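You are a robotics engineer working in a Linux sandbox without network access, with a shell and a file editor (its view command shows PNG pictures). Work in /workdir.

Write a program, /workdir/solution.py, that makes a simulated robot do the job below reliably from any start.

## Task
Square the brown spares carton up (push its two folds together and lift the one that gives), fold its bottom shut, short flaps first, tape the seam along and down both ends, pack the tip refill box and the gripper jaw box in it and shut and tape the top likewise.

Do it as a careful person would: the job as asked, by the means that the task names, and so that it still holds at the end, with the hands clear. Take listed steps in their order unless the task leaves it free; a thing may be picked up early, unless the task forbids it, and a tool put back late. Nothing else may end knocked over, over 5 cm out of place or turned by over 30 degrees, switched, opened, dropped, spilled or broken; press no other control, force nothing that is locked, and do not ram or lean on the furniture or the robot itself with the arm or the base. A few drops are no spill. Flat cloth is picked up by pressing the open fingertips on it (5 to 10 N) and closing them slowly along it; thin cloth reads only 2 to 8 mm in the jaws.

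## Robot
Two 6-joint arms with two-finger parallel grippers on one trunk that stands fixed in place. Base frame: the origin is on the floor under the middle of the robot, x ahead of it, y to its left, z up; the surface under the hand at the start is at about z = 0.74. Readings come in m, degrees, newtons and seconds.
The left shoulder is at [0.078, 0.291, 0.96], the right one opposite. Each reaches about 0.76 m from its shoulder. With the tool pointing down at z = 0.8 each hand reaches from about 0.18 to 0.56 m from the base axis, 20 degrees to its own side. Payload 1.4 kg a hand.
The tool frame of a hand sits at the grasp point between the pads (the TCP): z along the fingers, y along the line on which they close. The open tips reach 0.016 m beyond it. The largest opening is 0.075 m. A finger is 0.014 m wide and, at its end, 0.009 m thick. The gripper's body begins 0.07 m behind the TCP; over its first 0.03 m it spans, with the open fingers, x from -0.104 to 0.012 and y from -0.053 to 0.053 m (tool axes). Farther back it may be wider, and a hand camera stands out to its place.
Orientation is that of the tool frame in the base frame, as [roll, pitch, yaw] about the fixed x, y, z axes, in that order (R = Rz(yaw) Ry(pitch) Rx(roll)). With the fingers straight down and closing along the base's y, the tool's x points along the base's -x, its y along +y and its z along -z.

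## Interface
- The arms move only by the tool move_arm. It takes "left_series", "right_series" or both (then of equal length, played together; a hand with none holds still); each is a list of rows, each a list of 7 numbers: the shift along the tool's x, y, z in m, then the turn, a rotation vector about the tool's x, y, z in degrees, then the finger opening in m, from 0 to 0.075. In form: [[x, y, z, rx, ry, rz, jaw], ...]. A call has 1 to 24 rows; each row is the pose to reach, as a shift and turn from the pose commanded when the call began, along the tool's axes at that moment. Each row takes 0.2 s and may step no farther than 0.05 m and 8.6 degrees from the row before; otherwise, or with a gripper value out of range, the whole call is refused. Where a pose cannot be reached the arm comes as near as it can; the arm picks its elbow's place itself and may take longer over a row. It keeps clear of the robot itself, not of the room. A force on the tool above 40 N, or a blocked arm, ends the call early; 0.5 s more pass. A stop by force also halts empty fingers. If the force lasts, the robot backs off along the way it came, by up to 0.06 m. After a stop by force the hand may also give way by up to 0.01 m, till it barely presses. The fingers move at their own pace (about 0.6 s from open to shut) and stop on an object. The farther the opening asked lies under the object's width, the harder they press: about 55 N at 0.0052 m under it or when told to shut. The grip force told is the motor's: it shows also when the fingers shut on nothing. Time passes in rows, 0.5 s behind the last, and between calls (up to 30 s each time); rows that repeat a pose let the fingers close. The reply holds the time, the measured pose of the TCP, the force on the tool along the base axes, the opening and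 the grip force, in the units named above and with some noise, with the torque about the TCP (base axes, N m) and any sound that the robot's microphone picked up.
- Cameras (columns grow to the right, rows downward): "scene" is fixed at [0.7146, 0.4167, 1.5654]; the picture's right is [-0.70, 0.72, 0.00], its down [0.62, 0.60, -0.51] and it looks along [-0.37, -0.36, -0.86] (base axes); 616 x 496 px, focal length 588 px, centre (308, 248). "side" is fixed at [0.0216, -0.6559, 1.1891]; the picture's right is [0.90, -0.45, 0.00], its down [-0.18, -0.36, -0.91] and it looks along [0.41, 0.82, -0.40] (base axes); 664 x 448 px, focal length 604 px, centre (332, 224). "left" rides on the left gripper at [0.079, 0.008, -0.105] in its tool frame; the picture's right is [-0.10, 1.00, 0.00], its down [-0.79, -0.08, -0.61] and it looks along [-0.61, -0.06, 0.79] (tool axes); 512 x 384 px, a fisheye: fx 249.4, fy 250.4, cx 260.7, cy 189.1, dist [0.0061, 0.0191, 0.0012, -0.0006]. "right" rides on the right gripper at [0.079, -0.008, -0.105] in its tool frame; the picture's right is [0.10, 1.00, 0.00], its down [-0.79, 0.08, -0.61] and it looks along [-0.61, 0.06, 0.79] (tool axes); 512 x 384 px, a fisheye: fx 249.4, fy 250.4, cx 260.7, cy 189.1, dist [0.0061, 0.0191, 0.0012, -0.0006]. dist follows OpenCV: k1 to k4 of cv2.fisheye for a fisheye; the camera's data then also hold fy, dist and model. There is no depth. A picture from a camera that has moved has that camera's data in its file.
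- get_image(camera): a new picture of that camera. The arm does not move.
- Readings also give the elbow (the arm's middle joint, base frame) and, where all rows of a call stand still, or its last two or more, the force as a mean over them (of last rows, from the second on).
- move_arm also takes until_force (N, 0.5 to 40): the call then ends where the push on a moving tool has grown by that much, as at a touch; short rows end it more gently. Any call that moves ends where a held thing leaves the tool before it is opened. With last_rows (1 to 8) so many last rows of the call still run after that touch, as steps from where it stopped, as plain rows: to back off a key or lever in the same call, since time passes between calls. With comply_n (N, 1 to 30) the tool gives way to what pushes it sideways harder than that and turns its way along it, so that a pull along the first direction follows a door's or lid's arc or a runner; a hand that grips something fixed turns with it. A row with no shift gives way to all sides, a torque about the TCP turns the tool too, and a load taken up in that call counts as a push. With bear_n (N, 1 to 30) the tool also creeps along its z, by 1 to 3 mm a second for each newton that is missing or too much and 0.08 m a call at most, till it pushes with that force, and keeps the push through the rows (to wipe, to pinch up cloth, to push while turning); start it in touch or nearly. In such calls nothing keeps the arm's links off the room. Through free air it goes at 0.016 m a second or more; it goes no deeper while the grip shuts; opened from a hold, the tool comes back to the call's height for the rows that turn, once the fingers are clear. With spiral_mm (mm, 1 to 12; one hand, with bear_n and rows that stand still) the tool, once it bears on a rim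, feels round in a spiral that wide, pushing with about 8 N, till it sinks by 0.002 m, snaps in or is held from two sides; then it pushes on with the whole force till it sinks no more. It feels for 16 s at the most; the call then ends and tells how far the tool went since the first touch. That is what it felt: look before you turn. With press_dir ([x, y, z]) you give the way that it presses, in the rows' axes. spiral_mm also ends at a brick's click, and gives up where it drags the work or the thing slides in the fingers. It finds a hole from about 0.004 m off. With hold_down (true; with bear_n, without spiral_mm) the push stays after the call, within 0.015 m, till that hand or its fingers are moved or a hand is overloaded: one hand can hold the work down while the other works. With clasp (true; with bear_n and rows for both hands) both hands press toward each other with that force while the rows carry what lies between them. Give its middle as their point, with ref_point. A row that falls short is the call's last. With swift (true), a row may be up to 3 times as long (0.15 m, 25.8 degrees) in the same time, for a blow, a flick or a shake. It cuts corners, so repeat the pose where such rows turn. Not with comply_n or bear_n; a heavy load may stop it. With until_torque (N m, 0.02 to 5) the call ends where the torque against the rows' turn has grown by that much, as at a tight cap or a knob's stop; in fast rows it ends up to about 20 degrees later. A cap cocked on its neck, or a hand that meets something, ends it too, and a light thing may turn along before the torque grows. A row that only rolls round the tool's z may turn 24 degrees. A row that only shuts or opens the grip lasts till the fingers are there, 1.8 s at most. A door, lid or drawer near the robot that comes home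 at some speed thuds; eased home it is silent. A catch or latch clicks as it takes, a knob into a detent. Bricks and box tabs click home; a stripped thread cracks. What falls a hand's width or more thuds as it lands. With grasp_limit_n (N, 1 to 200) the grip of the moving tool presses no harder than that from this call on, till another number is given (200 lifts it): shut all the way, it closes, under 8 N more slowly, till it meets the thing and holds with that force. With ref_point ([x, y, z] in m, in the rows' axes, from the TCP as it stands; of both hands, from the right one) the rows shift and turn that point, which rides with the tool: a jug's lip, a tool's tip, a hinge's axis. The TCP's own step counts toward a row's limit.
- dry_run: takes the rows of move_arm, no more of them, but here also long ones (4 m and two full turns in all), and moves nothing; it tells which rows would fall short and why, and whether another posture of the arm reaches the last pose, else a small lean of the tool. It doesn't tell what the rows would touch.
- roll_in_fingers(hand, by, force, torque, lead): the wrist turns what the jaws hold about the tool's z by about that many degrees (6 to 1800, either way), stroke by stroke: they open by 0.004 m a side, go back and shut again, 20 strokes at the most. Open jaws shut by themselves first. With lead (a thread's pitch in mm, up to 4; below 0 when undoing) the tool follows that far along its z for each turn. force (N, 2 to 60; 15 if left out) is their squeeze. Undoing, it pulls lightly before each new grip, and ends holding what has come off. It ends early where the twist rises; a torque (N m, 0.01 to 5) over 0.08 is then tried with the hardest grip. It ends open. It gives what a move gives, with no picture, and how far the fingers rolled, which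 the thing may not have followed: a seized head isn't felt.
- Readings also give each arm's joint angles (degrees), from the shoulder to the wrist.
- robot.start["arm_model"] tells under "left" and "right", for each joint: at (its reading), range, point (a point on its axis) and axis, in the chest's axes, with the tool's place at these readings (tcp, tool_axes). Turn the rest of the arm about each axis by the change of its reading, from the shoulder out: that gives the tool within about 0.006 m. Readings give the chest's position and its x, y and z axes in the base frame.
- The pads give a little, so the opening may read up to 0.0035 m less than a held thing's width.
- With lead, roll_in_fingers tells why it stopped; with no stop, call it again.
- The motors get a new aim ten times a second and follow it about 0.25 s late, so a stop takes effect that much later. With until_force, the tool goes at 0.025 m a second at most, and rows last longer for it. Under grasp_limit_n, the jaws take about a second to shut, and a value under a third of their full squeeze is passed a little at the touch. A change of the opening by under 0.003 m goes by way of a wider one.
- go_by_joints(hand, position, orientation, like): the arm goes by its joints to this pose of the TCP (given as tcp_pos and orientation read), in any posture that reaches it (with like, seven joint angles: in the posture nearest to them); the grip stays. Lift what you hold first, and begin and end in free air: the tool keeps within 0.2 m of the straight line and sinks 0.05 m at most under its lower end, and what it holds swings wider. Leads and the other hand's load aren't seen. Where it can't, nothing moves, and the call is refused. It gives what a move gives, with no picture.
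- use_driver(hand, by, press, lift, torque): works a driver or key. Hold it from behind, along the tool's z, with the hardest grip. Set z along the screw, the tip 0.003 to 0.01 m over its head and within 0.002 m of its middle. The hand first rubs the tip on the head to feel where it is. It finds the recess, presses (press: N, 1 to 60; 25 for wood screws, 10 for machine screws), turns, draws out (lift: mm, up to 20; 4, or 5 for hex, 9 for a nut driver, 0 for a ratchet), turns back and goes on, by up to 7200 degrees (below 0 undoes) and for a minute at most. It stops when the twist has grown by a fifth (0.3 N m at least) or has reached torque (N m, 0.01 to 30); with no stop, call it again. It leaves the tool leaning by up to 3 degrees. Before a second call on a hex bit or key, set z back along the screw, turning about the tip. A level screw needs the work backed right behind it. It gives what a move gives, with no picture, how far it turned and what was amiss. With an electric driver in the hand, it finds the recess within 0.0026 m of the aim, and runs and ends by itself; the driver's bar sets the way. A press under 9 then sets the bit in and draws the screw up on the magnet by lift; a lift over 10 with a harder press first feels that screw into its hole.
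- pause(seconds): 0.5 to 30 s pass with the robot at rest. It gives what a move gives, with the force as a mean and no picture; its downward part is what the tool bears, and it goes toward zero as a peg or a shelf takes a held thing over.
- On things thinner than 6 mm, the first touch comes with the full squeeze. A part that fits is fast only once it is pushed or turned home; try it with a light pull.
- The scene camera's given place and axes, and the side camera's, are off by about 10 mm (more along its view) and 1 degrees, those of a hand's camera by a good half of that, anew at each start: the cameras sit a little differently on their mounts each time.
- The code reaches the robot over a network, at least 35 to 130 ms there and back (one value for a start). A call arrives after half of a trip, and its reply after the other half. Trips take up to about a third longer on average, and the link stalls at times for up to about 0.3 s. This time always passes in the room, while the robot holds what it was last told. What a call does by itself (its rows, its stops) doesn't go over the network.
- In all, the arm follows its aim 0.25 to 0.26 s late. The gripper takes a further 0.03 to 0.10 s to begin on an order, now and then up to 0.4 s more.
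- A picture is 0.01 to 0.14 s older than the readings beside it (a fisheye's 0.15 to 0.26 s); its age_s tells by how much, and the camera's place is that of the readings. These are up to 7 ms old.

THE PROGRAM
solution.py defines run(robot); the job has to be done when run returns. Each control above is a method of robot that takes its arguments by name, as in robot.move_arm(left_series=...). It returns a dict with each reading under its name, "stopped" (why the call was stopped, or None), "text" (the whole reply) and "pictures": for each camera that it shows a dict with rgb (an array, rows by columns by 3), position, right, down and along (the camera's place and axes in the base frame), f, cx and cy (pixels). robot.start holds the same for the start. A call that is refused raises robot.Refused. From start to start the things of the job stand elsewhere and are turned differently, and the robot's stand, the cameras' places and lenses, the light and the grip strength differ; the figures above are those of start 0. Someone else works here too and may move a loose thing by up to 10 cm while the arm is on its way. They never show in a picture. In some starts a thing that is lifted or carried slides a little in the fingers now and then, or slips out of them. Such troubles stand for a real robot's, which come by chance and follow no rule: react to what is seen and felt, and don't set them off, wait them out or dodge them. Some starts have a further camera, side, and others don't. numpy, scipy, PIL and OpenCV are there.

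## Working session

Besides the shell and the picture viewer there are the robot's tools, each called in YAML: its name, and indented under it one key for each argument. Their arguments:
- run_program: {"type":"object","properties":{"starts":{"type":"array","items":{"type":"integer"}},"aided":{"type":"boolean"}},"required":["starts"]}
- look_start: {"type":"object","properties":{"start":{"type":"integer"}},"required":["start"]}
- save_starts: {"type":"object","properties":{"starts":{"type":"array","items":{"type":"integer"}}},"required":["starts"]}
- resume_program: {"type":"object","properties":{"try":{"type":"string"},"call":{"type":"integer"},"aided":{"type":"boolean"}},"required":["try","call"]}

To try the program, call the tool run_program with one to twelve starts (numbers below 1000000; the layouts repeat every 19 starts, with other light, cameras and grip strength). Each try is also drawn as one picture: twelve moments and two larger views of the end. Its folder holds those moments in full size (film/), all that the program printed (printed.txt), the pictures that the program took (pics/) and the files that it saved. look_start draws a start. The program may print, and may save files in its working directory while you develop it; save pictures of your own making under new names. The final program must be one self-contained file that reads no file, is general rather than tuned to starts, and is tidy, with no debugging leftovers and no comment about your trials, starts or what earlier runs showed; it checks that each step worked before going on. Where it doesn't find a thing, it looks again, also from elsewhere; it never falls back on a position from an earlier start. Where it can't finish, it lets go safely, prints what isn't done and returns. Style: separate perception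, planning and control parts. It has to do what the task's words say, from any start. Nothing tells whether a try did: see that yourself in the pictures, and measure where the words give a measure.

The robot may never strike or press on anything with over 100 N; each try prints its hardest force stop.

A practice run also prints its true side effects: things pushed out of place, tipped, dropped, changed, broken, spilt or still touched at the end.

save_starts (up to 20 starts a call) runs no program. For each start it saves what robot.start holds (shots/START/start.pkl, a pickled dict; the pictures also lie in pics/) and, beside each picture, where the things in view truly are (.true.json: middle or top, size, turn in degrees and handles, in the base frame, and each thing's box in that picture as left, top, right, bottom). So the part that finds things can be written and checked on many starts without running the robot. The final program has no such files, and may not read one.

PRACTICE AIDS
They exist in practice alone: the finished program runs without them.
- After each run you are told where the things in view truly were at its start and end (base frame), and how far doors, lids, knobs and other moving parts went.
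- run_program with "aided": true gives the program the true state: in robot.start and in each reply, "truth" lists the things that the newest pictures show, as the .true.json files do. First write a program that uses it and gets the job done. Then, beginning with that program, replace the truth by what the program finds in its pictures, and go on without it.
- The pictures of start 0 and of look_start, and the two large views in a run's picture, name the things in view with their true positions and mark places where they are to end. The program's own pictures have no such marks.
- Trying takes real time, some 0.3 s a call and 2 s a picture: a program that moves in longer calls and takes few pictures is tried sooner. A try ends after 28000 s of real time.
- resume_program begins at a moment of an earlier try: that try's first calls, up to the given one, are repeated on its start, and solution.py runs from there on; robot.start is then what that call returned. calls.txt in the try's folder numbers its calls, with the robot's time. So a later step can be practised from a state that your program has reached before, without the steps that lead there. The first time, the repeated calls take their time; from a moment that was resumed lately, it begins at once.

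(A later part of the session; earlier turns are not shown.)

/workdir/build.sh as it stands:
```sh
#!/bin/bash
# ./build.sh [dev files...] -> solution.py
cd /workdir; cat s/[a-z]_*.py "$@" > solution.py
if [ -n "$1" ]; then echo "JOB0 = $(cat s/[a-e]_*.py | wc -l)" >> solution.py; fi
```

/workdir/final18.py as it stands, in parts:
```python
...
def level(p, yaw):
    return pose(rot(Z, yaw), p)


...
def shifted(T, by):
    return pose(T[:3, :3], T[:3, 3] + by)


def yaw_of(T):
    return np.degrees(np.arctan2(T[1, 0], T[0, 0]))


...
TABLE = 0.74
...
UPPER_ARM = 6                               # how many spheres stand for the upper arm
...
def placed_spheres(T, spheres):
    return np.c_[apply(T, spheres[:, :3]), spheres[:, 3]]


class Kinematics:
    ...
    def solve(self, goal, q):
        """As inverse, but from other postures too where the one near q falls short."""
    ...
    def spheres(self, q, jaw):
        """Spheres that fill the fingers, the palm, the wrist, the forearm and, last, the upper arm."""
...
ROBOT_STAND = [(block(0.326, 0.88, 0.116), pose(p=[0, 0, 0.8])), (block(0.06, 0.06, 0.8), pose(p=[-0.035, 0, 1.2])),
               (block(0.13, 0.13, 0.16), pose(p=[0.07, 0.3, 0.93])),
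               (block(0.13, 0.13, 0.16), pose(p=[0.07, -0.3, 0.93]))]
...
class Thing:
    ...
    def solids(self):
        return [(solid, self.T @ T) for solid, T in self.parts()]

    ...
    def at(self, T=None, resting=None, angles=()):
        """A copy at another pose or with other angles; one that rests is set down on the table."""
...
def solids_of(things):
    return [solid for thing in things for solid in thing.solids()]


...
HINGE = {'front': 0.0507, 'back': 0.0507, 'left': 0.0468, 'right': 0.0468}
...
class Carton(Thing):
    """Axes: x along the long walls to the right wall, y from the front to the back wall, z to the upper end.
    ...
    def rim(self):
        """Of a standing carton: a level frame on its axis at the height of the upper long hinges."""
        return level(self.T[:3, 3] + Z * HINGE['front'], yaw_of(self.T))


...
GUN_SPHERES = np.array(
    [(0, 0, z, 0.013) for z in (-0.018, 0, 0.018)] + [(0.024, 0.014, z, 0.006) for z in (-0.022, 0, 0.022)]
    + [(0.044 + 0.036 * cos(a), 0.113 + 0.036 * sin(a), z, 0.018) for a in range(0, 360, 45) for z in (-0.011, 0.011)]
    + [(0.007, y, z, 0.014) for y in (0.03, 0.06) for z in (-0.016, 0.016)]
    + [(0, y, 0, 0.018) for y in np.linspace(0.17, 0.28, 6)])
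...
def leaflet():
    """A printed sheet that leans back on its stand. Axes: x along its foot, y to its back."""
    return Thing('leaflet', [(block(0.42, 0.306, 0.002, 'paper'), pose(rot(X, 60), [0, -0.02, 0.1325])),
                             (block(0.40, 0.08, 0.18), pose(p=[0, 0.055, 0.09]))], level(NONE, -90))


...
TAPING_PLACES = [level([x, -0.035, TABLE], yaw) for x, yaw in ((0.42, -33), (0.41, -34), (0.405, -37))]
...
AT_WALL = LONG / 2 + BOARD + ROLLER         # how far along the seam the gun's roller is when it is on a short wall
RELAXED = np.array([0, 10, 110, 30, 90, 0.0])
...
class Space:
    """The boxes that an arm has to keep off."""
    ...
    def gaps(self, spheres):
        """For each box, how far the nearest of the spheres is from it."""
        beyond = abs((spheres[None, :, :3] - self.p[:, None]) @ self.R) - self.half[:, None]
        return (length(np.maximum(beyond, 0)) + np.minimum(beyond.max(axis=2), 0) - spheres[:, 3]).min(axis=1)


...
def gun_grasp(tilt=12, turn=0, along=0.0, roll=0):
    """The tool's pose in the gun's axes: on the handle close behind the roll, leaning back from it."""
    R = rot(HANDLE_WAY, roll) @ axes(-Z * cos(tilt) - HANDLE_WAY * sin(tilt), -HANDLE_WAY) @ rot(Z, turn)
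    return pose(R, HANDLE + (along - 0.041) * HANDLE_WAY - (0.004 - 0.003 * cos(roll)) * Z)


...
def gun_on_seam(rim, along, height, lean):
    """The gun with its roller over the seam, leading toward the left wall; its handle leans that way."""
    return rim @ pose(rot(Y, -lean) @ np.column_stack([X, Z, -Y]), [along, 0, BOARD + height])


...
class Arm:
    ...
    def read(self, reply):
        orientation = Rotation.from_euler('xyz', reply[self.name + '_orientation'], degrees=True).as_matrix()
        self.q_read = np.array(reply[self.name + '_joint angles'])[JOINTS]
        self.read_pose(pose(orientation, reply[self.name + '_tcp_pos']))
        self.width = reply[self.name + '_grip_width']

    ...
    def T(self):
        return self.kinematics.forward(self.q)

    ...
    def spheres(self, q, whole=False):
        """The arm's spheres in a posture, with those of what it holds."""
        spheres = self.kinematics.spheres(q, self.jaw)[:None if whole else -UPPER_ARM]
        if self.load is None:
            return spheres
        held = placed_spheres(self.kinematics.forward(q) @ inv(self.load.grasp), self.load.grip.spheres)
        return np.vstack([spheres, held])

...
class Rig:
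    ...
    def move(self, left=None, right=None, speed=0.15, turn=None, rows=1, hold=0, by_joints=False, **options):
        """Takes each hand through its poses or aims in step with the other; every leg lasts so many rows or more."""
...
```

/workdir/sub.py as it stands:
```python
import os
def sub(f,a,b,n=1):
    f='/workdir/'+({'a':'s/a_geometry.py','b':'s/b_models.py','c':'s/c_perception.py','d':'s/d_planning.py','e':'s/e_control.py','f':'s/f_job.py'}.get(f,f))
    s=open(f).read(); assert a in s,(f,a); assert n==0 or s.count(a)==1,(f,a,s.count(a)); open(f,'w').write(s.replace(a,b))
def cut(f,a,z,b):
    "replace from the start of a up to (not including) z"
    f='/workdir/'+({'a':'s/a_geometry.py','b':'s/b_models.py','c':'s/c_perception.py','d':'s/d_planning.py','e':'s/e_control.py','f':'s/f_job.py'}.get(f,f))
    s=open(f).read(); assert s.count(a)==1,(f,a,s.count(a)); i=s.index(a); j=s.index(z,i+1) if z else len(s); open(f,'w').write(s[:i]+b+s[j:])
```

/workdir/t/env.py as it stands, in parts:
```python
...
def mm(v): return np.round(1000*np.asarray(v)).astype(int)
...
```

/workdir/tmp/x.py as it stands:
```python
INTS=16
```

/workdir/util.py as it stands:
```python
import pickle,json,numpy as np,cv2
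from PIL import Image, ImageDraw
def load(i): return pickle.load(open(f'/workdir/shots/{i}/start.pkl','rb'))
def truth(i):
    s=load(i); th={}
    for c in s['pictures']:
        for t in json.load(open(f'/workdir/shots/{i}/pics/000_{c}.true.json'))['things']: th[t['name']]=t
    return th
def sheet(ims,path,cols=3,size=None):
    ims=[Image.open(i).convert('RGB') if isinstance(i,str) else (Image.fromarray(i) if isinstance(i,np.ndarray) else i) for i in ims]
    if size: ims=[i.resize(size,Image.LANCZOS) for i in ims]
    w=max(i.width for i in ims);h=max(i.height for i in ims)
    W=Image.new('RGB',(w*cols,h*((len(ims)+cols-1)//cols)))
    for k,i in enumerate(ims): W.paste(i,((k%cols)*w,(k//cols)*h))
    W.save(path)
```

```bash
cd /workdir && export OMP_NUM_THREADS=1 && sed -n 120,200p dev.py | cut -c1-220; grep -n -E " (start_strip|tape):[0-9]+" runs/084_start56/log.txt | head -14 | cut -c1-170; grep -n "GUN_SPHERES =" -A3 solution.py; sed -n 2317,2338p solution.py
```

```text
    if r[0] > 0.005: log('route lack', a[0].name, mm(r[0]), where())
    return r
_Int = Interrupted.__init__
def Int(self, *a):
    _Int(self, *a); log('INTERRUPTED', where(), str(a[0])[:110], loud=True); SPY.ints = SPY.__dict__.get('ints', 0) + 1
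    if SPY.ints > globals().get('INTS', 3): raise SystemExit
Interrupted.__init__ = Int
_find = Workplace.find
def find_(self, *a, **k):
    r = _find(self, *a, **k); keep(f'state{SPY.n:04d}.pkl', (SPY.t, SPY.step, self)); return r
Workplace.find = find_
_attempt = Workplace.attempt
def attempt(self, step, *a):
    SPY.step += 1; SPY.job = self
    if SPY.step < SPY.first: return
    log('STEP', self.steps()[SPY.step][0], f'{SPY.t:.0f}s cpu {time.process_time():.0f}'); keep(f'state{SPY.n:04d}.pkl', (SPY.t, SPY.step, self))
    if SPY.step > globals().get('LAST', 99): raise SystemExit
    return _attempt(self, step, *a)
Workplace.attempt = attempt
_run, _Job = run, Job
def run(robot):
    global SPY
    SPY = Spy(robot); SPY.step, SPY.first = -1, 0
    if robot.start['t'] > 0:
        SPY.start = dict(robot.start)
        _, SPY.first, job = Loader(open(glob.glob(f'/workdir/runs/{RESUME[0]}*/state{RESUME[1]:04d}.pkl')[0], 'rb')).load(); SPY.n = RESUME[1]
        for arm in job.arms.values(): arm.read(robot.start)
        Job.__init__ = lambda self, robot: (self.__dict__.update(job.__dict__), globals().get('on_resume', lambda j: 0)(self))[0]
    try: _run(SPY)
    except SystemExit: pass
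    keep('moves.pkl', MOVES)
    log('END', f'{SPY.t:.0f}s cpu {time.process_time():.0f}', loud=True)
_seen_grasp = seen_grasp
def seen_grasp(picture, mount, thing, grasp):
    g = _seen_grasp(picture, mount, thing, grasp); r = list(LASTFIT.values())[-1]; SPY.looks += 1
    keep(f'look{SPY.looks:03d}.pkl', dict(pictures=[picture.args], mount=mount, thing=thing, grasp=grasp, g=g))
    log(f'L{SPY.looks}', where(), f'grasp {r.found[0]:.0f}/{r.expected[0]:.0f}', untwist(inv(g) @ grasp) * [1e3, 1e3, 1e3, 1, 1, 1]); return g
_taped_shares = taped_shares
def taped_shares(pictures, carton, others):
    r = _taped_shares(pictures, carton, others); log('tape', (100 * r).round(), loud=True); return r
_shows_inside = shows_inside
def shows_inside(picture, carton, box):
    r = _shows_inside(picture, carton, box); t = SPY.truth.get(box.name); c = true_thing(carton)
    log('inside', r, t and c and (mm(apply(inv(floor_of(c)), t['centre'])), round(wrapped(t['yaw'] - yaw_of(c.T), 180)))); return r
225:[306]   tape:640<close_end:524 r e[-3  2  3] w22 F[ 0  1 -3] 
234:[319]   start_strip:661<tape:643 r e[-1 -1  0] w22 F[ 0  0 -4] | [409 -35 861] y-39 r0 p-0 w87 90,95,90,95
235:[320]   start_strip:662<tape:643 r e[ 3 -2  0] w22 F[ 5 -4 -4] heard: rip | [409 -35 861] y-39 r-0 p-0 w87 90,95,90,95
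236:[321]   start_strip:663<tape:643 r e[ 5 -4 -2] w22 F[ 5 -5 -5] heard: rip 
237:[322]   start_strip:666<tape:643 r e[-2  1 -7] w22 F[ 2 -1  2] heard: rip, rip 
238:[323]   start_strip:669<tape:643 l e[-6  3 -2] w37 F[-3  2  7] 
239:[324]   start_strip:670<tape:643 l e[ 0  0 -3] w37 F[3 0 1] 
240:[325]   start_strip:671<tape:643 l e[-3  2 -2] w0 F[-3 -1  0] 
493:[662]   tape:640<close_end:524 r e[-2  3  3] w22 F[ 0 -1 -3] 
502:[676]   start_strip:661<tape:643 r e[-1 -1  0] w22 F[ 0  0 -3] | [417 -42 792] y-36 r-0 p-0 w92 90,95,90,92
503:[677]   start_strip:662<tape:643 r e[ 4 -1  1] w22 F[ 6 -4 -5] heard: rip 
504:[678]   start_strip:663<tape:643 r e[ 4 -2  1] w22 F[ 4 -4 -6] heard: rip 
505:[679]   start_strip:666<tape:643 r e[ -6   1 -14] w22 F[2 0 2] | [417 -42 792] y-36 r-0 p-0 w92 91,95,90,92
506:[680]   start_strip:669<tape:643 l e[-3  3 -3] w37 F[-3  3  8] heard: snap 
410:GUN_SPHERES = np.array(
411-    [(0, 0, z, 0.013) for z in (-0.018, 0, 0.018)] + [(0.024, 0.014, z, 0.006) for z in (-0.022, 0, 0.022)]
412-    + [(0.044 + 0.036 * cos(a), 0.113 + 0.036 * sin(a), z, 0.018) for a in range(0, 360, 45) for z in (-0.011, 0.011)]
413-    + [(0.007, y, z, 0.014) for y in (0.03, 0.06) for z in (-0.016, 0.016)]
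    def close_end(self):
        if not self.strip_laid:
            self.make_room()
            self.fold_flaps()
            self.tape()
        self.stow_gun()
        self.check_tape()

    def fold_flaps(self):
        if self.carton.flap('front') < 25 and min(map(self.carton.flap, HANDS)) < 70:
            self.set_square()
            self.fold_short_flaps()
        place = taping_place([self.things[LEAFLET]] if LEAFLET in self.things else [])
        for _ in range(3):
            if self.carton.flap('back') < 25 and not near(self.carton.T, place, 0.011, 3):
                self.swing(place)
        self.bring(place, 0.02, 5)
        if self.carton.flap('front') < 40:
            self.bend_front_flap()
        if self.carton.flap('back') < 40:
            self.bend_back_flap()
```

```bash
cd /workdir && export OMP_NUM_THREADS=1 && cat > t/deep.py <<'E'
exec(open('/workdir/t/env.py').read())
for i in range(19):
    t=truth(i); t=t if isinstance(t,dict) else {x['name']:x for x in t}
    if 'leaflet' not in t: print(i,'no leaflet truth'); continue
    L=leaflet().at(level(t['leaflet']['centre'],t['leaflet']['yaw'])); L=L.at(level([*L.T[:2,3],TABLE],yaw_of(L.T)))
    def gap(place,h,top=0.105,al=0.135):
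        sp=placed_spheres(gun_on_seam(shifted(place,top*Z),al,h,-8),GUN_SPHERES)
        return Space(solids_of([L])).gaps(sp)[:-len(ROBOT_STAND)-1].min()
    print(i,mm(L.T[:2,3]),round(yaw_of(L.T)),[list(mm([gap(p,-0.05),gap(p,-0.06)])) for p in TAPING_PLACES])
E
python3 t/deep.py | sed 's/np.int64//g'
```

```text
0 [697  65] -77 [[(82), (77)], [(92), (87)], [(104), (99)]]
1 no leaflet truth
2 no leaflet truth
3 no leaflet truth
4 no leaflet truth
5 no leaflet truth
6 no leaflet truth
7 [669 179] -80 [[(87), (82)], [(96), (91)], [(105), (101)]]
8 no leaflet truth
9 no leaflet truth
10 no leaflet truth
11 no leaflet truth
12 no leaflet truth
13 [676 -84] -97 [[(18), (13)], [(28), (23)], [(37), (32)]]
14 [713 104] -91 [[(63), (59)], [(74), (69)], [(85), (80)]]
15 no leaflet truth
16 no leaflet truth
17 [665  21] -91 [[(13), (8)], [(23), (18)], [(33), (28)]]
18 no leaflet truth
```

```bash
cd /workdir && export OMP_NUM_THREADS=1 && for d in runs/08[34]* runs/07[6-9]* runs/08[0-2]*; do [ -f $d/log.txt ] && { s=${d##*start}; l=$(grep -E "leaflet seen" $d/log.txt | tail -1 | sed -E 's/.* [0-9]+s (\[[^]]*\] y-?[0-9]+).*/\1/'); [ -n "$l" ] && echo "$((s%19)) $l"; }; done | sort -n | uniq | tr '\n' ';'; echo; grep -h -E "start_strip.*snap" runs/08[0-4]*/log.txt | cut -c1-120; grep -l -E "start_strip.*snap" runs/08[0-4]*/log.txt; echo; grep -h -E " tape \[" runs/08[34]*/log.txt | tr '\n' ' '
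```

```text
0 [705  60 741] y-77;0 [708  59 741] y-77;1 [744  90 741] y-90;1 [744 101 741] y-90;2 [ 703 -142  741] y-92;3 [715 169 741] y-91;4 [682   4 741] y-100;5 [ 679 -100  741] y-82;6 [679  67 741] y-99;7 [670 173 741] y-81;8 [790  35 741] y-97;9 [709  12 741] y-93;10 [717 -45 741] y-97;10 [719 -48 741] y-98;11 [726 -25 741] y-92;11 [726 -28 741] y-92;12 [691  29 741] y-92;12 [691  30 741] y-92;13 [686 -79 741] y-97;14 [718  94 741] y-92;15 [681 -44 741] y-92;16 [762  -8 741] y-109;17 [673  31 741] y-90;18 [658   3 741] y-98;
[680]   start_strip:669<tape:643 l e[-3  3 -3] w37 F[-3  3  8] heard: snap 
runs/084_start56/log.txt

[365] tape [100. 100.  nan] [370] tape [100. 100.  nan] [375] tape [100. 100. 100.] [690] tape [100. 100. 100.] [349] tape [100. 100. 100.] [674] tape [100. 100. 100.] [391] tape [100. 100.  90.] [713] tape [100. 100. 100.] [377] tape [100. 100. 100.] [749] tape [100. 100. 100.] [391] tape [100. 100. 100.] [736] tape [100. 100. 100.] [343] tape [100. 100. 100.] [665] tape [100. 100. 100.] [359] tape [100. 100. 100.] [710] tape [100. 100. 100.] [357] tape [100. 100. 100.] [685] tape [100. 100. 100.] [358] tape [100. 100. 100.] [695] tape [100. 100. 100.] [352] tape [100. 100.  nan] [357] tape [100. 100. 100.] [701] tape [100. 100.  nan] [706] tape [100. 100. 100.] [333] tape [100. 100. 100.] [678] tape [100. 100. 100.] [370] tape [100. 100. 100.] [720] tape [100. 100. 100.] [403] tape [100. 100. 100.] [760] tape [100. 100. 100.] [356] tape [100.  nan 100.] [361] tape [100. 100. 100.] [713] tape [100.  38. 100.] [718] tape [100.  41. 100.] [723] tape [100.  41. 100.] [809] tape [100. 100. 100.] [375] tape [100. 100. 100.] [715] tape [100. 100. 100.] [329] tape [100. 100. 100.] [684] tape [100. 100. 100.] 
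```

```bash
cd /workdir && export OMP_NUM_THREADS=1 && cat > t/deep.py <<'E'
exec(open('/workdir/t/env.py').read())
L=leaflet().at(level([0.65,-0.005,TABLE],-99))
def gap(place,h,lean,al=0.135):
    sp=placed_spheres(gun_on_seam(shifted(place,0.105*Z),al,h,lean),GUN_SPHERES)
    return Space(solids_of([L])).gaps(sp)[:-len(ROBOT_STAND)-1].min()
for h,lean,al in ((-0.05,-8,.135),(-0.046,-8,.135),(-0.055,-8,.135),(-0.055,-5,.135),(-0.055,-3,.135),(-0.055,0,.135),(-0.01,-8,.138),(0.03,-8,.145)):
    print('leaflet',h,lean,mm([gap(p,h,lean,al) for p in TAPING_PLACES]))
k=K['right']
for top in (0.105,0.172):
  for place in TAPING_PLACES[::2]:
    C=Carton(); C.angles={n:90. for n in C.angles}; C=C.at(shifted(place,(top-HINGE['front'])*Z)); rim=C.rim()
    for h,lean in ((-0.045,-8),(-0.055,-8),(-0.055,-4)):
        T=gun_on_seam(rim,AT_WALL,h,lean)@gun_grasp(); q,*rest=k.solve(T,RELAXED); sp=k.spheres(q,0.022)
        g=Space(solids_of([C])).gaps(sp[:-UPPER_ARM]); n=len(C.solids())
        gg=Space(solids_of([C])).gaps(placed_spheres(gun_on_seam(rim,AT_WALL,h,lean),GUN_SPHERES[3:]))[:n].min()
        gl=Space(solids_of([L])).gaps(sp)[:2].min()
        print(top,round(yaw_of(place)),h,lean,q,rest,'carton',mm(g[:n].min()),'stand/table',mm(g[n:]),'gun-carton',mm(gg),'arm-leaflet',mm(gl))
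E
python3 t/deep.py | sed 's/np.float64//g' | cut -c1-220
```

```text
leaflet -0.05 -8 [-17  -7   1]
leaflet -0.046 -8 [-15  -5   3]
leaflet -0.055 -8 [-19 -10  -1]
leaflet -0.055 -5 [-14  -4   4]
leaflet -0.055 -3 [-10  -1   7]
leaflet -0.055 0 [-5  5 13]
leaflet -0.01 -8 [ 1 10 19]
leaflet 0.03 -8 [15 25 33]
0.105 -33 -0.045 -8 [  7.6  21.1 109.1 -22.1  41.9 -13.3] [(7.717894608698616e-05)] carton 92 stand/table [280 276 504 158 174] gun-carton 10 arm-leaflet 88
0.105 -33 -0.055 -8 [  7.6  22.2 110.2 -24.2  42.  -13.3] [(8.892840758753482e-07)] carton 84 stand/table [275 278 504 156 164] gun-carton 10 arm-leaflet 83
0.105 -33 -0.055 -4 [  9.3  19.3 114.  -26.1  44.4 -16.2] [(1.2790895648762782e-06)] carton 82 stand/table [270 269 487 152 166] gun-carton 8 arm-leaflet 95
0.105 -37 -0.045 -8 [  7.8  15.4 117.4 -26.   45.9 -11.5] [(8.093522264361456e-05)] carton 92 stand/table [269 264 492 150 174] gun-carton 10 arm-leaflet 104
0.105 -37 -0.055 -8 [  7.8  16.5 118.5 -28.2  45.9 -11.5] [(8.592459535585592e-07)] carton 84 stand/table [263 266 492 148 164] gun-carton 10 arm-leaflet 99
0.105 -37 -0.055 -4 [  9.8  13.9 121.8 -29.7  48.7 -14.4] [(1.3071265836732655e-06)] carton 82 stand/table [256 259 475 142 166] gun-carton 8 arm-leaflet 111
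0.172 -33 -0.045 -8 [  7.6  21.1 109.1 -22.1  41.9 -13.3] [(7.717894608698616e-05)] carton 92 stand/table [280 276 504 158 174] gun-carton 10 arm-leaflet 88
0.172 -33 -0.055 -8 [  7.6  22.2 110.2 -24.2  42.  -13.3] [(8.892840758753482e-07)] carton 84 stand/table [275 278 504 156 164] gun-carton 10 arm-leaflet 83
0.172 -33 -0.055 -4 [  9.3  19.3 114.  -26.1  44.4 -16.2] [(1.2790895648762782e-06)] carton 82 stand/table [270 269 487 152 166] gun-carton 8 arm-leaflet 95
0.172 -37 -0.045 -8 [  7.8  15.4 117.4 -26.   45.9 -11.5] [(8.093522264361456e-05)] carton 92 stand/table [269 264 492 150 174] gun-carton 10 arm-leaflet 104
0.172 -37 -0.055 -8 [  7.8  16.5 118.5 -28.2  45.9 -11.5] [(8.592459535585592e-07)] carton 84 stand/table [263 266 492 148 164] gun-carton 10 arm-leaflet 99
0.172 -37 -0.055 -4 [  9.8  13.9 121.8 -29.7  48.7 -14.4] [(1.3071265836732655e-06)] carton 82 stand/table [256 259 475 142 166] gun-carton 8 arm-leaflet 111
```

```bash
cd /workdir && export OMP_NUM_THREADS=1 && python3 - <<'E'
from sub import sub
sub('f',"rig.move(right=[gun(0.138, -0.01, -8), gun(0.135, -0.046, -8)], speed=0.06)","rig.move(right=[gun(0.138, -0.01, -8), gun(0.135, -0.056, -5)], speed=0.06)")
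sub('f',"rig.move(right=[gun(AT_WALL, -0.045, -8), gun(AT_WALL, -0.042, -8, push)], speed=0.04, hold=3)","rig.move(right=[gun(AT_WALL, -0.055, -5), gun(AT_WALL, -0.052, -5, push)], speed=0.04, hold=3)")
sub('d',"0.135, -0.05, -8), GUN_SPHERES)","0.135, -0.06, -5), GUN_SPHERES)")
E
./build.sh && diff final18.py solution.py; md5sum solution.py; timeout 400 python3 t/mock.py 18 2>&1 | tail -8 | cut -c1-200
```

```text
1535c1535
<         spheres = placed_spheres(gun_on_seam(shifted(place, 0.105 * Z), 0.135, -0.05, -8), GUN_SPHERES)
---
>         spheres = placed_spheres(gun_on_seam(shifted(place, 0.105 * Z), 0.135, -0.06, -5), GUN_SPHERES)
2458,2459c2458,2459
<             rig.move(right=[gun(0.138, -0.01, -8), gun(0.135, -0.046, -8)], speed=0.06)
<             rig.move(right=[gun(AT_WALL, -0.045, -8), gun(AT_WALL, -0.042, -8, push)], speed=0.04, hold=3)
---
>             rig.move(right=[gun(0.138, -0.01, -8), gun(0.135, -0.056, -5)], speed=0.06)
>             rig.move(right=[gun(AT_WALL, -0.055, -5), gun(AT_WALL, -0.052, -5, push)], speed=0.04, hold=3)
8755c6ffb4486e7f00a7746c054d52b6  solution.py
   approach:315<splay:735 route lack right -35
   approach:315<splay:735 arms -3
   approach:316<splay:735 arms 11
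   splay:737<open_wide:747 arms 10
   approach:315<bend_back_flap:585 right near stand 12
   approach:316<bend_back_flap:585 right near stand 14
   bend_back_flap:591<fold_flaps:540 right near stand 4
   start_strip:661<tape:643 right near leaflet -5
```

```bash
cd /workdir && export OMP_NUM_THREADS=1 && grep -n -i "leaflet" t/mock.py | cut -c1-260; grep -n "s/\|solution" t/mock.py | head -3 | cut -c1-200; mv s s_new && cp -r s_bak18 s && timeout 400 python3 t/mock.py 18 2>&1 | grep -i leaflet | cut -c1-200; rm -rf s && mv s_new s && ./build.sh && md5sum solution.py
```

```text
58:    for n,t in(('carton',Carton()),('leaflet',leaflet()),('tape gun',Gun()),(REFILLS,Box(REFILLS,(0.135,0.052,0.042),'yellow')),(JAWS,Box(JAWS,(0.125,0.05,0.036),'blue'))):
   start_strip:661<tape:643 right near leaflet -2
8755c6ffb4486e7f00a7746c054d52b6  solution.py
```

```bash
cd /workdir && cut -c1-240 t/mock.py | sed -n 1,80p
```

```text
exec(open('/workdir/t/env.py').read())
FOUND=pickle.load(open('/workdir/tmp/found.pkl','rb'))
LOW=[]; EX=np.r_[np.zeros(26),np.full(25,0.003),np.zeros(4),0,0,0,0,-0.005,0.012,0.02,0,0.03,0.03,0.02,np.full(7,0.035),0.045,np.full(5,0.03)]
class Mock:
    class Refused(Exception): pass
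    def __init__(s,i):
        s.start=load(i); s.cur=dict(s.start); s.n=0; s.job=None; s.notes={}; s.pics=0
        s.cmd={h:pose(Rotation.from_euler('xyz',s.start[h+'_orientation'],degrees=True).as_matrix(),s.start[h+'_tcp_pos']) for h in K}
    def note(s,kind,val):
        f=sys._getframe(1); names=[]
        while f:
            if f.f_code.co_filename.endswith('f_job.py') and f.f_code.co_name not in('attempt','run','<lambda>'): names.append(f'{f.f_code.co_name}:{f.f_lineno}')
            f=f.f_back
        k=('<'.join(names[:2]),kind); s.notes[k]=min(s.notes.get(k,9e9),val)
    def move_arm(s,**kw):
        s.cur=dict(s.cur,pictures={},stopped=None,text=''); s.n+=1
        track={h:[(np.array(s.cur[h+'_joint angles'])[JOINTS],s.cur[h+'_grip_width'])] for h in K}
        for h in K:
            rows=kw.get(h+'_series')
            if not rows: continue
            q=track[h][0][0]; P=np.eye(4)
            for r in rows:
                D=twist(np.array(r[:6])); d,a=apart(P,D); P=D
                assert d<=0.05 and a<=8.6
                q,e=K[h].inverse(s.cmd[h]@D,q); track[h].append((q,r[6]))
                if e>2e-3: s.note(h+' unreachable',-1000*e)
            s.cmd[h]=T=s.cmd[h]@D; w=r[6]; arm=s.job.arms[h]
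            if w==0 and 'grasp_limit_n' in kw: w=min((t for t in s.job.others() if t.grip),key=lambda t:length(t.corners().mean(0)-T[:3,3])).grip.width
            elif arm.load: w=arm.load.grip.width
            s.cur.update({h+'_tcp_pos':list(T[:3,3]),h+'_orientation':list(Rotation.from_matrix(T[:3,:3]).as_euler('xyz',degrees=True)),h+'_joint angles':list(np.insert(q,2,0)),h+'_grip_width':w})
            e=K[h].inverse(arm.aim,arm.q_aim)[1]
            if e>2e-3: s.note(h+' aim unreachable',-1000*e)
        held=[a.load.name for a in s.job.arms.values() if a.load]; caller=sys._getframe(3).f_code.co_name
        spaces={t.name:Space(t.solids()) for t in s.job.things.values() if t.name not in held and t.name not in s.job.packed and not(t.grip and t.T[2,3]>0.7 and length((t.T-s.job.carton.T)[:2,3])<0.06) and (t.name!='carton' and t.name not i
        for i in range(1,max(map(len,track.values()))):
            S={}
            for h in K:
                q,w=track[h][min(i,len(track[h])-1)]; arm=s.job.arms[h]; S[h]=K[h].spheres(q,w)
                if arm.load: S[h]=np.vstack([placed_spheres(K[h].forward(q)@inv(arm.load.grasp),arm.load.grip.spheres),S[h]])
                if len(track[h])>1:
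                    for n,sp in spaces.items():
                        g=sp.gaps(S[h][:-UPPER_ARM])
                        if g[:-5].min()<0.008: s.note(h+' near '+n,1000*g[:-5].min())
                    g=Space([]).gaps(S[h][:-UPPER_ARM])[:4].min()
                    if g<0.015: s.note(h+' near stand',1000*g)
            if caller!='travel' and not s.job.unseen and sys._getframe(3).f_code.co_name not in('pick','put','release','pack','drag') and sys._getframe(4).f_code.co_name not in('pick','put','release','pack','drag') and not held:
                for h in K: LOW.append((sys._getframe(3).f_code.co_name,S[h][S[h][:,2]-S[h][:,3]<0.812]))
            g=gap_between(*[V[-79:]+np.c_[np.zeros((79,3)),EX] for V in S.values()])+0.035
            if g<0.012: s.note("arms",1000*g)
        s.cur['t']+=0.5+0.2*(max(map(len,track.values()))-1); return s.cur
    def go_by_joints(s,**k): raise s.Refused
    def pause(s,seconds): s.cur['t']+=seconds; return s.cur
class Cams:
    def __init__(s,r): s.r=r; s.mounts={'left':0,'right':0,'scene':camera_pose(r.start['pictures']['scene'])}
    def take(s,n): s.r.pics+=1
def layout(i):
    T=true_things(truth(i))
    for n,t in(('carton',Carton()),('leaflet',leaflet()),('tape gun',Gun()),(REFILLS,Box(REFILLS,(0.135,0.052,0.042),'yellow')),(JAWS,Box(JAWS,(0.125,0.05,0.036),'blue'))):
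        if n not in T:
            if FOUND[i,n][0,3]<2: T[n]=t.at(FOUND[i,n])
            else: print('no',n)
    return T
def seen_grasp(p,m,t,g): return g
def taped_shares(*a): return np.ones(3)
def shows_inside(*a): return True
def colour_share(*a): return 0
def locate(pictures,guesses,*a): return guesses[0],'seen'
_route=route
def route(*a,**k):
    r=_route(*a,**k)
    if r[0]>0.005: M.note('route lack '+a[0].name,-1000*r[0])
    return r
class MockJob(Job):
    def __init__(s,robot):
        _Job.__init__(s,robot); robot.job=s; s.cameras=Cams(robot)
    def calibrate(s):
        s.things[CARTON]=carton=TT[CARTON]; s.find(CARTON); space=s.space()
        for hand,arm in s.arms.items():
            s.rig.travel(space,**{OTHER[hand]:at_rest(OTHER[hand])}); P=calibration_poses(arm,s.arms[OTHER[hand]],carton.T[:3,3],space)
            if len(P)<9: M.note('few views',len(P))
```

```bash
cd /workdir && echo "INTS=8" > tmp/x.py && ./build.sh dev.py tmp/x.py && python3 -m py_compile solution.py
```

```text
(no output)
```

run_program:
  starts: [75,76,72,73]
  aided: true

```text
start 75: the program ran to its end; ended at 1397 s after 794 calls; force stops 0; side effects: none; picture: runs/088_start75/film.png
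truly, at the start (base frame, m): brown spares carton middle [0.398, -0.006, 0.742], turned -100.0 degrees; tip refill box middle [0.478, 0.353, 0.761], turned 61.0 degrees; brown spares carton inside top [0.354, 0.002, 0.814], turned -100.0 degrees; gripper jaw box middle [0.51, -0.376, 0.758], turned -88.0 degrees; brown spares carton back wall middle [0.375, -0.144, 0.75], turned to 178.0 degrees (shut 90.0, open 0.0); brown spares carton back bottom flap middle [0.29, -0.129, 0.75], turned to 0.0 degrees (shut 90.0, open 0.0); brown spares carton back top flap middle [0.46, -0.158, 0.75], turned to 0.0 degrees (shut 90.0, open 0.0); blue tape gun middle [0.33, -0.329, 0.769], turned -82.0 degrees; brown spares carton front bottom flap middle [0.313, 0.009, 0.742], turned to 0.0 degrees (shut 90.0, open 0.0); brown spares carton left wall middle [0.404, 0.029, 0.749], turned to 2.0 degrees (shut 90.0, open 0.0); brown spares carton front top flap middle [0.484, -0.02, 0.742], turned to 0.0 degrees (shut 90.0, open 0.0); brown spares carton left bottom flap middle [0.323, 0.043, 0.749], turned to 0.0 degrees (shut 90.0, open 0.0); brown spares carton left top flap middle [0.486, 0.015, 0.749], turned to 0.0 degrees (shut 90.0, open 0.0); leaflet middle [0.65, -0.005, 0.873], turned -99.0 degrees
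truly, at the end (base frame, m): brown spares carton middle [0.444, 0.02, 0.792], turned -38.0 degrees; tip refill box middle [0.354, -0.048, 0.768], turned -44.0 degrees; brown spares carton inside top [0.399, -0.037, 0.748], turned -38.0 degrees; gripper jaw box middle [0.405, -0.008, 0.765], turned 144.0 degrees; blue tape gun middle [0.328, -0.335, 0.769], turned -83.0 degrees; brown spares carton back top flap middle [0.379, -0.067, 0.843], turned to 90.2 degrees (shut 90.0, open 0.0); brown spares carton back wall middle [0.357, -0.095, 0.792], turned to 91.5 degrees (shut 90.0, open 0.0); brown spares carton right top flap middle [0.456, -0.082, 0.836], turned to 94.5 degrees (shut 90.0, open 0.0); brown spares carton left top flap middle [0.345, 0.007, 0.839], turned to 90.0 degrees (shut 90.0, open 0.0); brown spares carton left wall middle [0.316, 0.028, 0.792], turned to 88.5 degrees (shut 90.0, open 0.0); brown spares carton right wall middle [0.484, -0.104, 0.792], turned to 88.5 degrees (shut 90.0, open 0.0); brown spares carton front top flap middle [0.421, -0.008, 0.843], turned to 90.3 degrees (shut 90.0, open 0.0); brown spares carton back bottom flap middle [0.379, -0.067, 0.742], turned to 90.0 degrees (shut 90.0, open 0.0); brown spares carton left bottom flap middle [0.345, 0.007, 0.745], turned to 89.7 degrees (shut 90.0, open 0.0); brown spares carton front bottom flap middle [0.421, -0.008, 0.742], turned to 90.0 degrees (shut 90.0, open 0.0)
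truly, parts that move: brown spares carton back wall turns from 90 (shut) to 0 (open) degrees: 178 at the start, 45 to 178 on the way, 91.5 at the end; brown spares carton back bottom flap turns from 90 (shut) to 0 (open) degrees: 0 at the start, -1.4 to 90.5 on the way, 90 at the end; brown spares carton back top flap turns from 90 (shut) to 0 (open) degrees: 0 at the start, -0.6 to 90.3 on the way, 90.2 at the end; brown spares carton front bottom flap turns from 90 (shut) to 0 (open) degrees: 0 at the start, -0.6 to 90.5 on the way, 90 at the end; brown spares carton left wall turns from 90 (shut) to 0 (open) degrees: 2 at the start, 2 to 135 on the way, 88.5 at the end; brown spares carton front top flap turns from 90 (shut) to 0 (open) degrees: 0 at the start, -1.8 to 90.4 on the way, 90.3 at the end; brown spares carton left bottom flap turns from 90 (shut) to 0 (open) degrees: 0 at the start, 0 to 160 on the way, 89.7 at the end; brown spares carton left top flap turns from 90 (shut) to 0 (open) degrees: 0 at the start, -50.6 to 133.5 on the way, 90 at the end
[392] tape [100. 100. 100.]
[517] INTERRUPTED splay:742<open_wide:747 a short flap sprang back
[539] INTERRUPTED confirm:90<grip:154 the tip refill box has moved
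[792] tape [100. 100. 100.]
The carton is packed, shut and taped.
[794] END 1397s cpu 224

start 76: the program ran to its end; ended at 1309 s after 753 calls; force stops 0; side effects: none; picture: runs/088_start76/film.png
truly, at the start (base frame, m): brown spares carton middle [0.37, 0.056, 0.742], turned -118.0 degrees; tip refill box middle [0.371, 0.332, 0.761], turned 128.0 degrees; brown spares carton inside top [0.331, 0.076, 0.814], turned -118.0 degrees; gripper jaw box middle [0.51, -0.242, 0.758], turned 130.0 degrees; blue tape gun middle [0.33, -0.329, 0.769], turned -82.0 degrees; brown spares carton left bottom flap middle [0.314, 0.125, 0.748], turned to 0.0 degrees (shut 90.0, open 0.0); brown spares carton front bottom flap middle [0.294, 0.096, 0.742], turned to 0.0 degrees (shut 90.0, open 0.0); brown spares carton left wall middle [0.387, 0.087, 0.748], turned to 2.0 degrees (shut 90.0, open 0.0); brown spares carton left top flap middle [0.46, 0.049, 0.748], turned to 0.0 degrees (shut 90.0, open 0.0); brown spares carton front top flap middle [0.447, 0.016, 0.742], turned to 0.0 degrees (shut 90.0, open 0.0); brown spares carton back bottom flap middle [0.229, -0.028, 0.75], turned to 0.0 degrees (shut 90.0, open 0.0); brown spares carton back wall middle [0.305, -0.068, 0.75], turned to 178.0 degrees (shut 90.0, open 0.0); brown spares carton right top flap middle [0.362, -0.137, 0.744], turned to -0.0 degrees (shut 90.0, open 0.0); brown spares carton right bottom flap middle [0.216, -0.061, 0.744], turned to -0.0 degrees (shut 90.0, open 0.0); brown spares carton right wall middle [0.289, -0.099, 0.744], turned to 2.0 degrees (shut 90.0, open 0.0); brown spares carton back top flap middle [0.382, -0.108, 0.75], turned to 0.0 degrees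 (shut 90.0, open 0.0)
truly, at the end (base frame, m): brown spares carton middle [0.461, 0.025, 0.792], turned -32.0 degrees; tip refill box middle [0.378, -0.058, 0.768], turned 148.0 degrees; brown spares carton inside top [0.422, -0.035, 0.748], turned -32.0 degrees; gripper jaw box middle [0.422, 0.005, 0.765], turned -32.0 degrees; blue tape gun middle [0.332, -0.332, 0.769], turned -83.0 degrees; brown spares carton back top flap middle [0.406, -0.068, 0.843], turned to 90.2 degrees (shut 90.0, open 0.0); brown spares carton back wall middle [0.387, -0.098, 0.792], turned to 91.5 degrees (shut 90.0, open 0.0); brown spares carton right top flap middle [0.483, -0.075, 0.836], turned to 95.0 degrees (shut 90.0, open 0.0); brown spares carton left top flap middle [0.364, 0.002, 0.839], turned to 90.0 degrees (shut 90.0, open 0.0); brown spares carton left wall middle [0.333, 0.021, 0.792], turned to 88.5 degrees (shut 90.0, open 0.0); brown spares carton front top flap middle [0.442, -0.005, 0.843], turned to 90.3 degrees (shut 90.0, open 0.0); brown spares carton right wall middle [0.514, -0.094, 0.792], turned to 88.5 degrees (shut 90.0, open 0.0); brown spares carton left bottom flap middle [0.364, 0.002, 0.745], turned to 89.7 degrees (shut 90.0, open 0.0); brown spares carton front bottom flap middle [0.442, -0.005, 0.742], turned to 90.0 degrees (shut 90.0, open 0.0)
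truly, parts that move: brown spares carton left bottom flap turns from 90 (shut) to 0 (open) degrees: 0 at the start, 0 to 160 on the way, 89.7 at the end; brown spares carton front bottom flap turns from 90 (shut) to 0 (open) degrees: 0 at the start, 0 to 90.6 on the way, 90 at the end; brown spares carton left wall turns from 90 (shut) to 0 (open) degrees: 2 at the start, 2 to 135 on the way, 88.5 at the end; brown spares carton left top flap turns from 90 (shut) to 0 (open) degrees: 0 at the start, -43.7 to 133.5 on the way, 90 at the end; brown spares carton front top flap turns from 90 (shut) to 0 (open) degrees: 0 at the start, -2.2 to 90.4 on the way, 90.3 at the end; brown spares carton back bottom flap turns from 90 (shut) to 0 (open) degrees: 0 at the start, -1.7 to 90.5 on the way, 90 at the end; brown spares carton back wall turns from 90 (shut) to 0 (open) degrees: 178 at the start, 45 to 178 on the way, 91.5 at the end; brown spares carton right top flap turns from 90 (shut) to 0 (open) degrees: -0 at the start, -41.4 to 159.9 on the way, 95 at the end
[96] INTERRUPTED grip:158<pick:166 the fingers met the gripper jaw box
[379] tape [100. 100. 100.]
[496] INTERRUPTED go:147<pack:778 stopped in row 13 (left hand): the held thing left the tool; the commanded pose is now the measured one
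[568] INTERRUPTED go:147<pack:778 stopped in row 1 (right hand): the held thing left the tool; the commanded pose is now the measured one
[751] tape [100. 100. 100.]
The carton is packed, shut and taped.
[753] END 1309s cpu 206

start 72: the program ran to its end; ended at 1350 s after 764 calls; force stops 0; side effects: none; picture: runs/088_start72/film.png
truly, at the start (base frame, m): brown spares carton middle [0.402, 0.006, 0.742], turned -119.0 degrees; tip refill box middle [0.595, 0.313, 0.761], turned 46.0 degrees; brown spares carton inside top [0.363, 0.028, 0.813], turned -119.0 degrees; gripper jaw box middle [0.467, -0.464, 0.758], turned -60.0 degrees; brown spares carton right wall middle [0.316, -0.147, 0.744], turned to 2.0 degrees (shut 90.0, open 0.0); brown spares carton back wall middle [0.334, -0.116, 0.751], turned to 178.0 degrees (shut 90.0, open 0.0); brown spares carton right bottom flap middle [0.245, -0.107, 0.744], turned to -0.0 degrees (shut 90.0, open 0.0); brown spares carton back bottom flap middle [0.258, -0.074, 0.751], turned to 0.0 degrees (shut 90.0, open 0.0); brown spares carton right top flap middle [0.389, -0.187, 0.744], turned to -0.0 degrees (shut 90.0, open 0.0); brown spares carton back top flap middle [0.409, -0.158, 0.751], turned to 0.0 degrees (shut 90.0, open 0.0); brown spares carton front bottom flap middle [0.327, 0.048, 0.742], turned to 0.0 degrees (shut 90.0, open 0.0); brown spares carton front top flap middle [0.477, -0.036, 0.742], turned to 0.0 degrees (shut 90.0, open 0.0); brown spares carton left wall middle [0.419, 0.037, 0.748], turned to 2.0 degrees (shut 90.0, open 0.0); brown spares carton left bottom flap middle [0.347, 0.077, 0.748], turned to 0.0 degrees (shut 90.0, open 0.0); brown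 spares carton left top flap middle [0.491, -0.004, 0.748], turned to 0.0 degrees (shut 90.0, open 0.0); blue tape gun middle [0.28, -0.429, 0.769], turned -82.0 degrees
truly, at the end (base frame, m): brown spares carton middle [0.474, 0.034, 0.792], turned -33.0 degrees; tip refill box middle [0.386, -0.047, 0.768], turned -32.0 degrees; brown spares carton inside top [0.436, -0.027, 0.748], turned -33.0 degrees; gripper jaw box middle [0.434, 0.007, 0.765], turned 145.0 degrees; blue tape gun middle [0.276, -0.432, 0.769], turned -84.0 degrees; brown spares carton back top flap middle [0.419, -0.059, 0.843], turned to 90.4 degrees (shut 90.0, open 0.0); brown spares carton back wall middle [0.4, -0.089, 0.792], turned to 91.5 degrees (shut 90.0, open 0.0); brown spares carton right top flap middle [0.497, -0.067, 0.836], turned to 95.4 degrees (shut 90.0, open 0.0); brown spares carton left top flap middle [0.377, 0.011, 0.839], turned to 90.3 degrees (shut 90.0, open 0.0); brown spares carton left wall middle [0.347, 0.03, 0.792], turned to 88.5 degrees (shut 90.0, open 0.0); brown spares carton back bottom flap middle [0.419, -0.059, 0.742], turned to 90.0 degrees (shut 90.0, open 0.0); brown spares carton right wall middle [0.527, -0.085, 0.792], turned to 88.5 degrees (shut 90.0, open 0.0); brown spares carton front top flap middle [0.455, 0.004, 0.843], turned to 90.4 degrees (shut 90.0, open 0.0); brown spares carton left bottom flap middle [0.377, 0.011, 0.745], turned to 89.7 degrees (shut 90.0, open 0.0)
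truly, parts that move: brown spares carton right wall turns from 90 (shut) to 0 (open) degrees: 2 at the start, 2 to 135 on the way, 88.5 at the end; brown spares carton back wall turns from 90 (shut) to 0 (open) degrees: 178 at the start, 45 to 178 on the way, 91.5 at the end; brown spares carton right bottom flap turns from 90 (shut) to 0 (open) degrees: -0 at the start, -0 to 160 on the way, 89.7 at the end; brown spares carton back bottom flap turns from 90 (shut) to 0 (open) degrees: 0 at the start, -0.3 to 90.5 on the way, 90 at the end; brown spares carton right top flap turns from 90 (shut) to 0 (open) degrees: -0 at the start, -45.4 to 160.7 on the way, 95.4 at the end; brown spares carton back top flap turns from 90 (shut) to 0 (open) degrees: 0 at the start, -0.5 to 90.6 on the way, 90.4 at the end; brown spares carton front bottom flap turns from 90 (shut) to 0 (open) degrees: 0 at the start, -2.6 to 90.7 on the way, 90.1 at the end; brown spares carton front top flap turns from 90 (shut) to 0 (open) degrees: 0 at the start, -1.3 to 90.5 on the way, 90.4 at the end
[329] tape [100. 100. 100.]
[441] INTERRUPTED confirm:90<grip:154 the tip refill box has moved
[480] INTERRUPTED go:147<pack:778 stopped in row 16 (left hand): the held thing left the tool; the commanded pose is now the measured one
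[553] INTERRUPTED go:147<pack:778 stopped in row 13 (right hand): the held thing left the tool; the commanded pose is now the measured one
[685] INTERRUPTED go:147<tape:639 stopped in row 8 (right hand): the held thing left the tool; the commanded pose is now the measured one
[762] tape [100. 100. 100.]
The carton is packed, shut and taped.
[764] END 1350s cpu 250

start 73: the program ran to its end; ended at 1256 s after 721 calls; force stops 0; side effects: none; picture: runs/088_start73/film.png
truly, at the start (base frame, m): brown spares carton middle [0.405, 0.023, 0.742], turned -82.0 degrees; tip refill box middle [0.435, 0.225, 0.761], turned 155.0 degrees; brown spares carton inside top [0.361, 0.017, 0.814], turned -82.0 degrees; gripper jaw box middle [0.622, -0.292, 0.758], turned 169.0 degrees; blue tape gun middle [0.38, -0.379, 0.769], turned -82.0 degrees; brown spares carton right bottom flap middle [0.347, -0.162, 0.744], turned to -0.0 degrees (shut 90.0, open 0.0); brown spares carton right wall middle [0.429, -0.151, 0.744], turned to 2.0 degrees (shut 90.0, open 0.0); brown spares carton back bottom flap middle [0.338, -0.127, 0.75], turned to 0.0 degrees (shut 90.0, open 0.0)
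truly, at the end (base frame, m): brown spares carton middle [0.452, 0.026, 0.792], turned -32.0 degrees; tip refill box middle [0.374, -0.062, 0.768], turned 148.0 degrees; brown spares carton inside top [0.414, -0.035, 0.748], turned -32.0 degrees; gripper jaw box middle [0.416, -0.008, 0.765], turned -32.0 degrees; blue tape gun middle [0.381, -0.379, 0.769], turned -82.0 degrees; brown spares carton back top flap middle [0.4, -0.068, 0.843], turned to 90.2 degrees (shut 90.0, open 0.0); brown spares carton back wall middle [0.38, -0.099, 0.792], turned to 92.5 degrees (shut 90.0, open 0.0); brown spares carton right top flap middle [0.476, -0.075, 0.836], turned to 95.1 degrees (shut 90.0, open 0.0); brown spares carton left top flap middle [0.357, 0.003, 0.839], turned to 90.0 degrees (shut 90.0, open 0.0); brown spares carton left wall middle [0.326, 0.021, 0.792], turned to 87.5 degrees (shut 90.0, open 0.0); brown spares carton front top flap middle [0.433, -0.004, 0.843], turned to 90.3 degrees (shut 90.0, open 0.0); brown spares carton right wall middle [0.507, -0.093, 0.792], turned to 87.5 degrees (shut 90.0, open 0.0); brown spares carton back bottom flap middle [0.4, -0.068, 0.742], turned to 90.0 degrees (shut 90.0, open 0.0); brown spares carton left bottom flap middle [0.357, 0.003, 0.745], turned to 89.7 degrees (shut 90.0, open 0.0); brown spares carton front bottom flap middle [0.433, -0.004, 0.742], turned to 90.0 degrees (shut 90.0, open 0.0)
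truly, parts that move: brown spares carton right bottom flap turns from 90 (shut) to 0 (open) degrees: -0 at the start, -0 to 160.5 on the way, 89.7 at the end; brown spares carton right wall turns from 90 (shut) to 0 (open) degrees: 2 at the start, 2 to 135 on the way, 87.5 at the end; brown spares carton back bottom flap turns from 90 (shut) to 0 (open) degrees: 0 at the start, -0.4 to 90.5 on the way, 90 at the end; brown spares carton left wall turns from 90 (shut) to 0 (open) degrees: 2 at the start, 2 to 135 on the way, 87.5 at the end; brown spares carton left bottom flap turns from 90 (shut) to 0 (open) degrees: 0 at the start, 0 to 160 on the way, 89.7 at the end; brown spares carton left top flap turns from 90 (shut) to 0 (open) degrees: 0 at the start, -40.2 to 133.6 on the way, 90 at the end; brown spares carton front bottom flap turns from 90 (shut) to 0 (open) degrees: 0 at the start, -2.5 to 90.5 on the way, 90 at the end; brown spares carton front top flap turns from 90 (shut) to 0 (open) degrees: 0 at the start, -1.9 to 90.4 on the way, 90.3 at the end
[365] tape [100. 100.  80.]
[719] tape [100. 100. 100.]
The carton is packed, shut and taped.
[721] END 1256s cpu 208
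```

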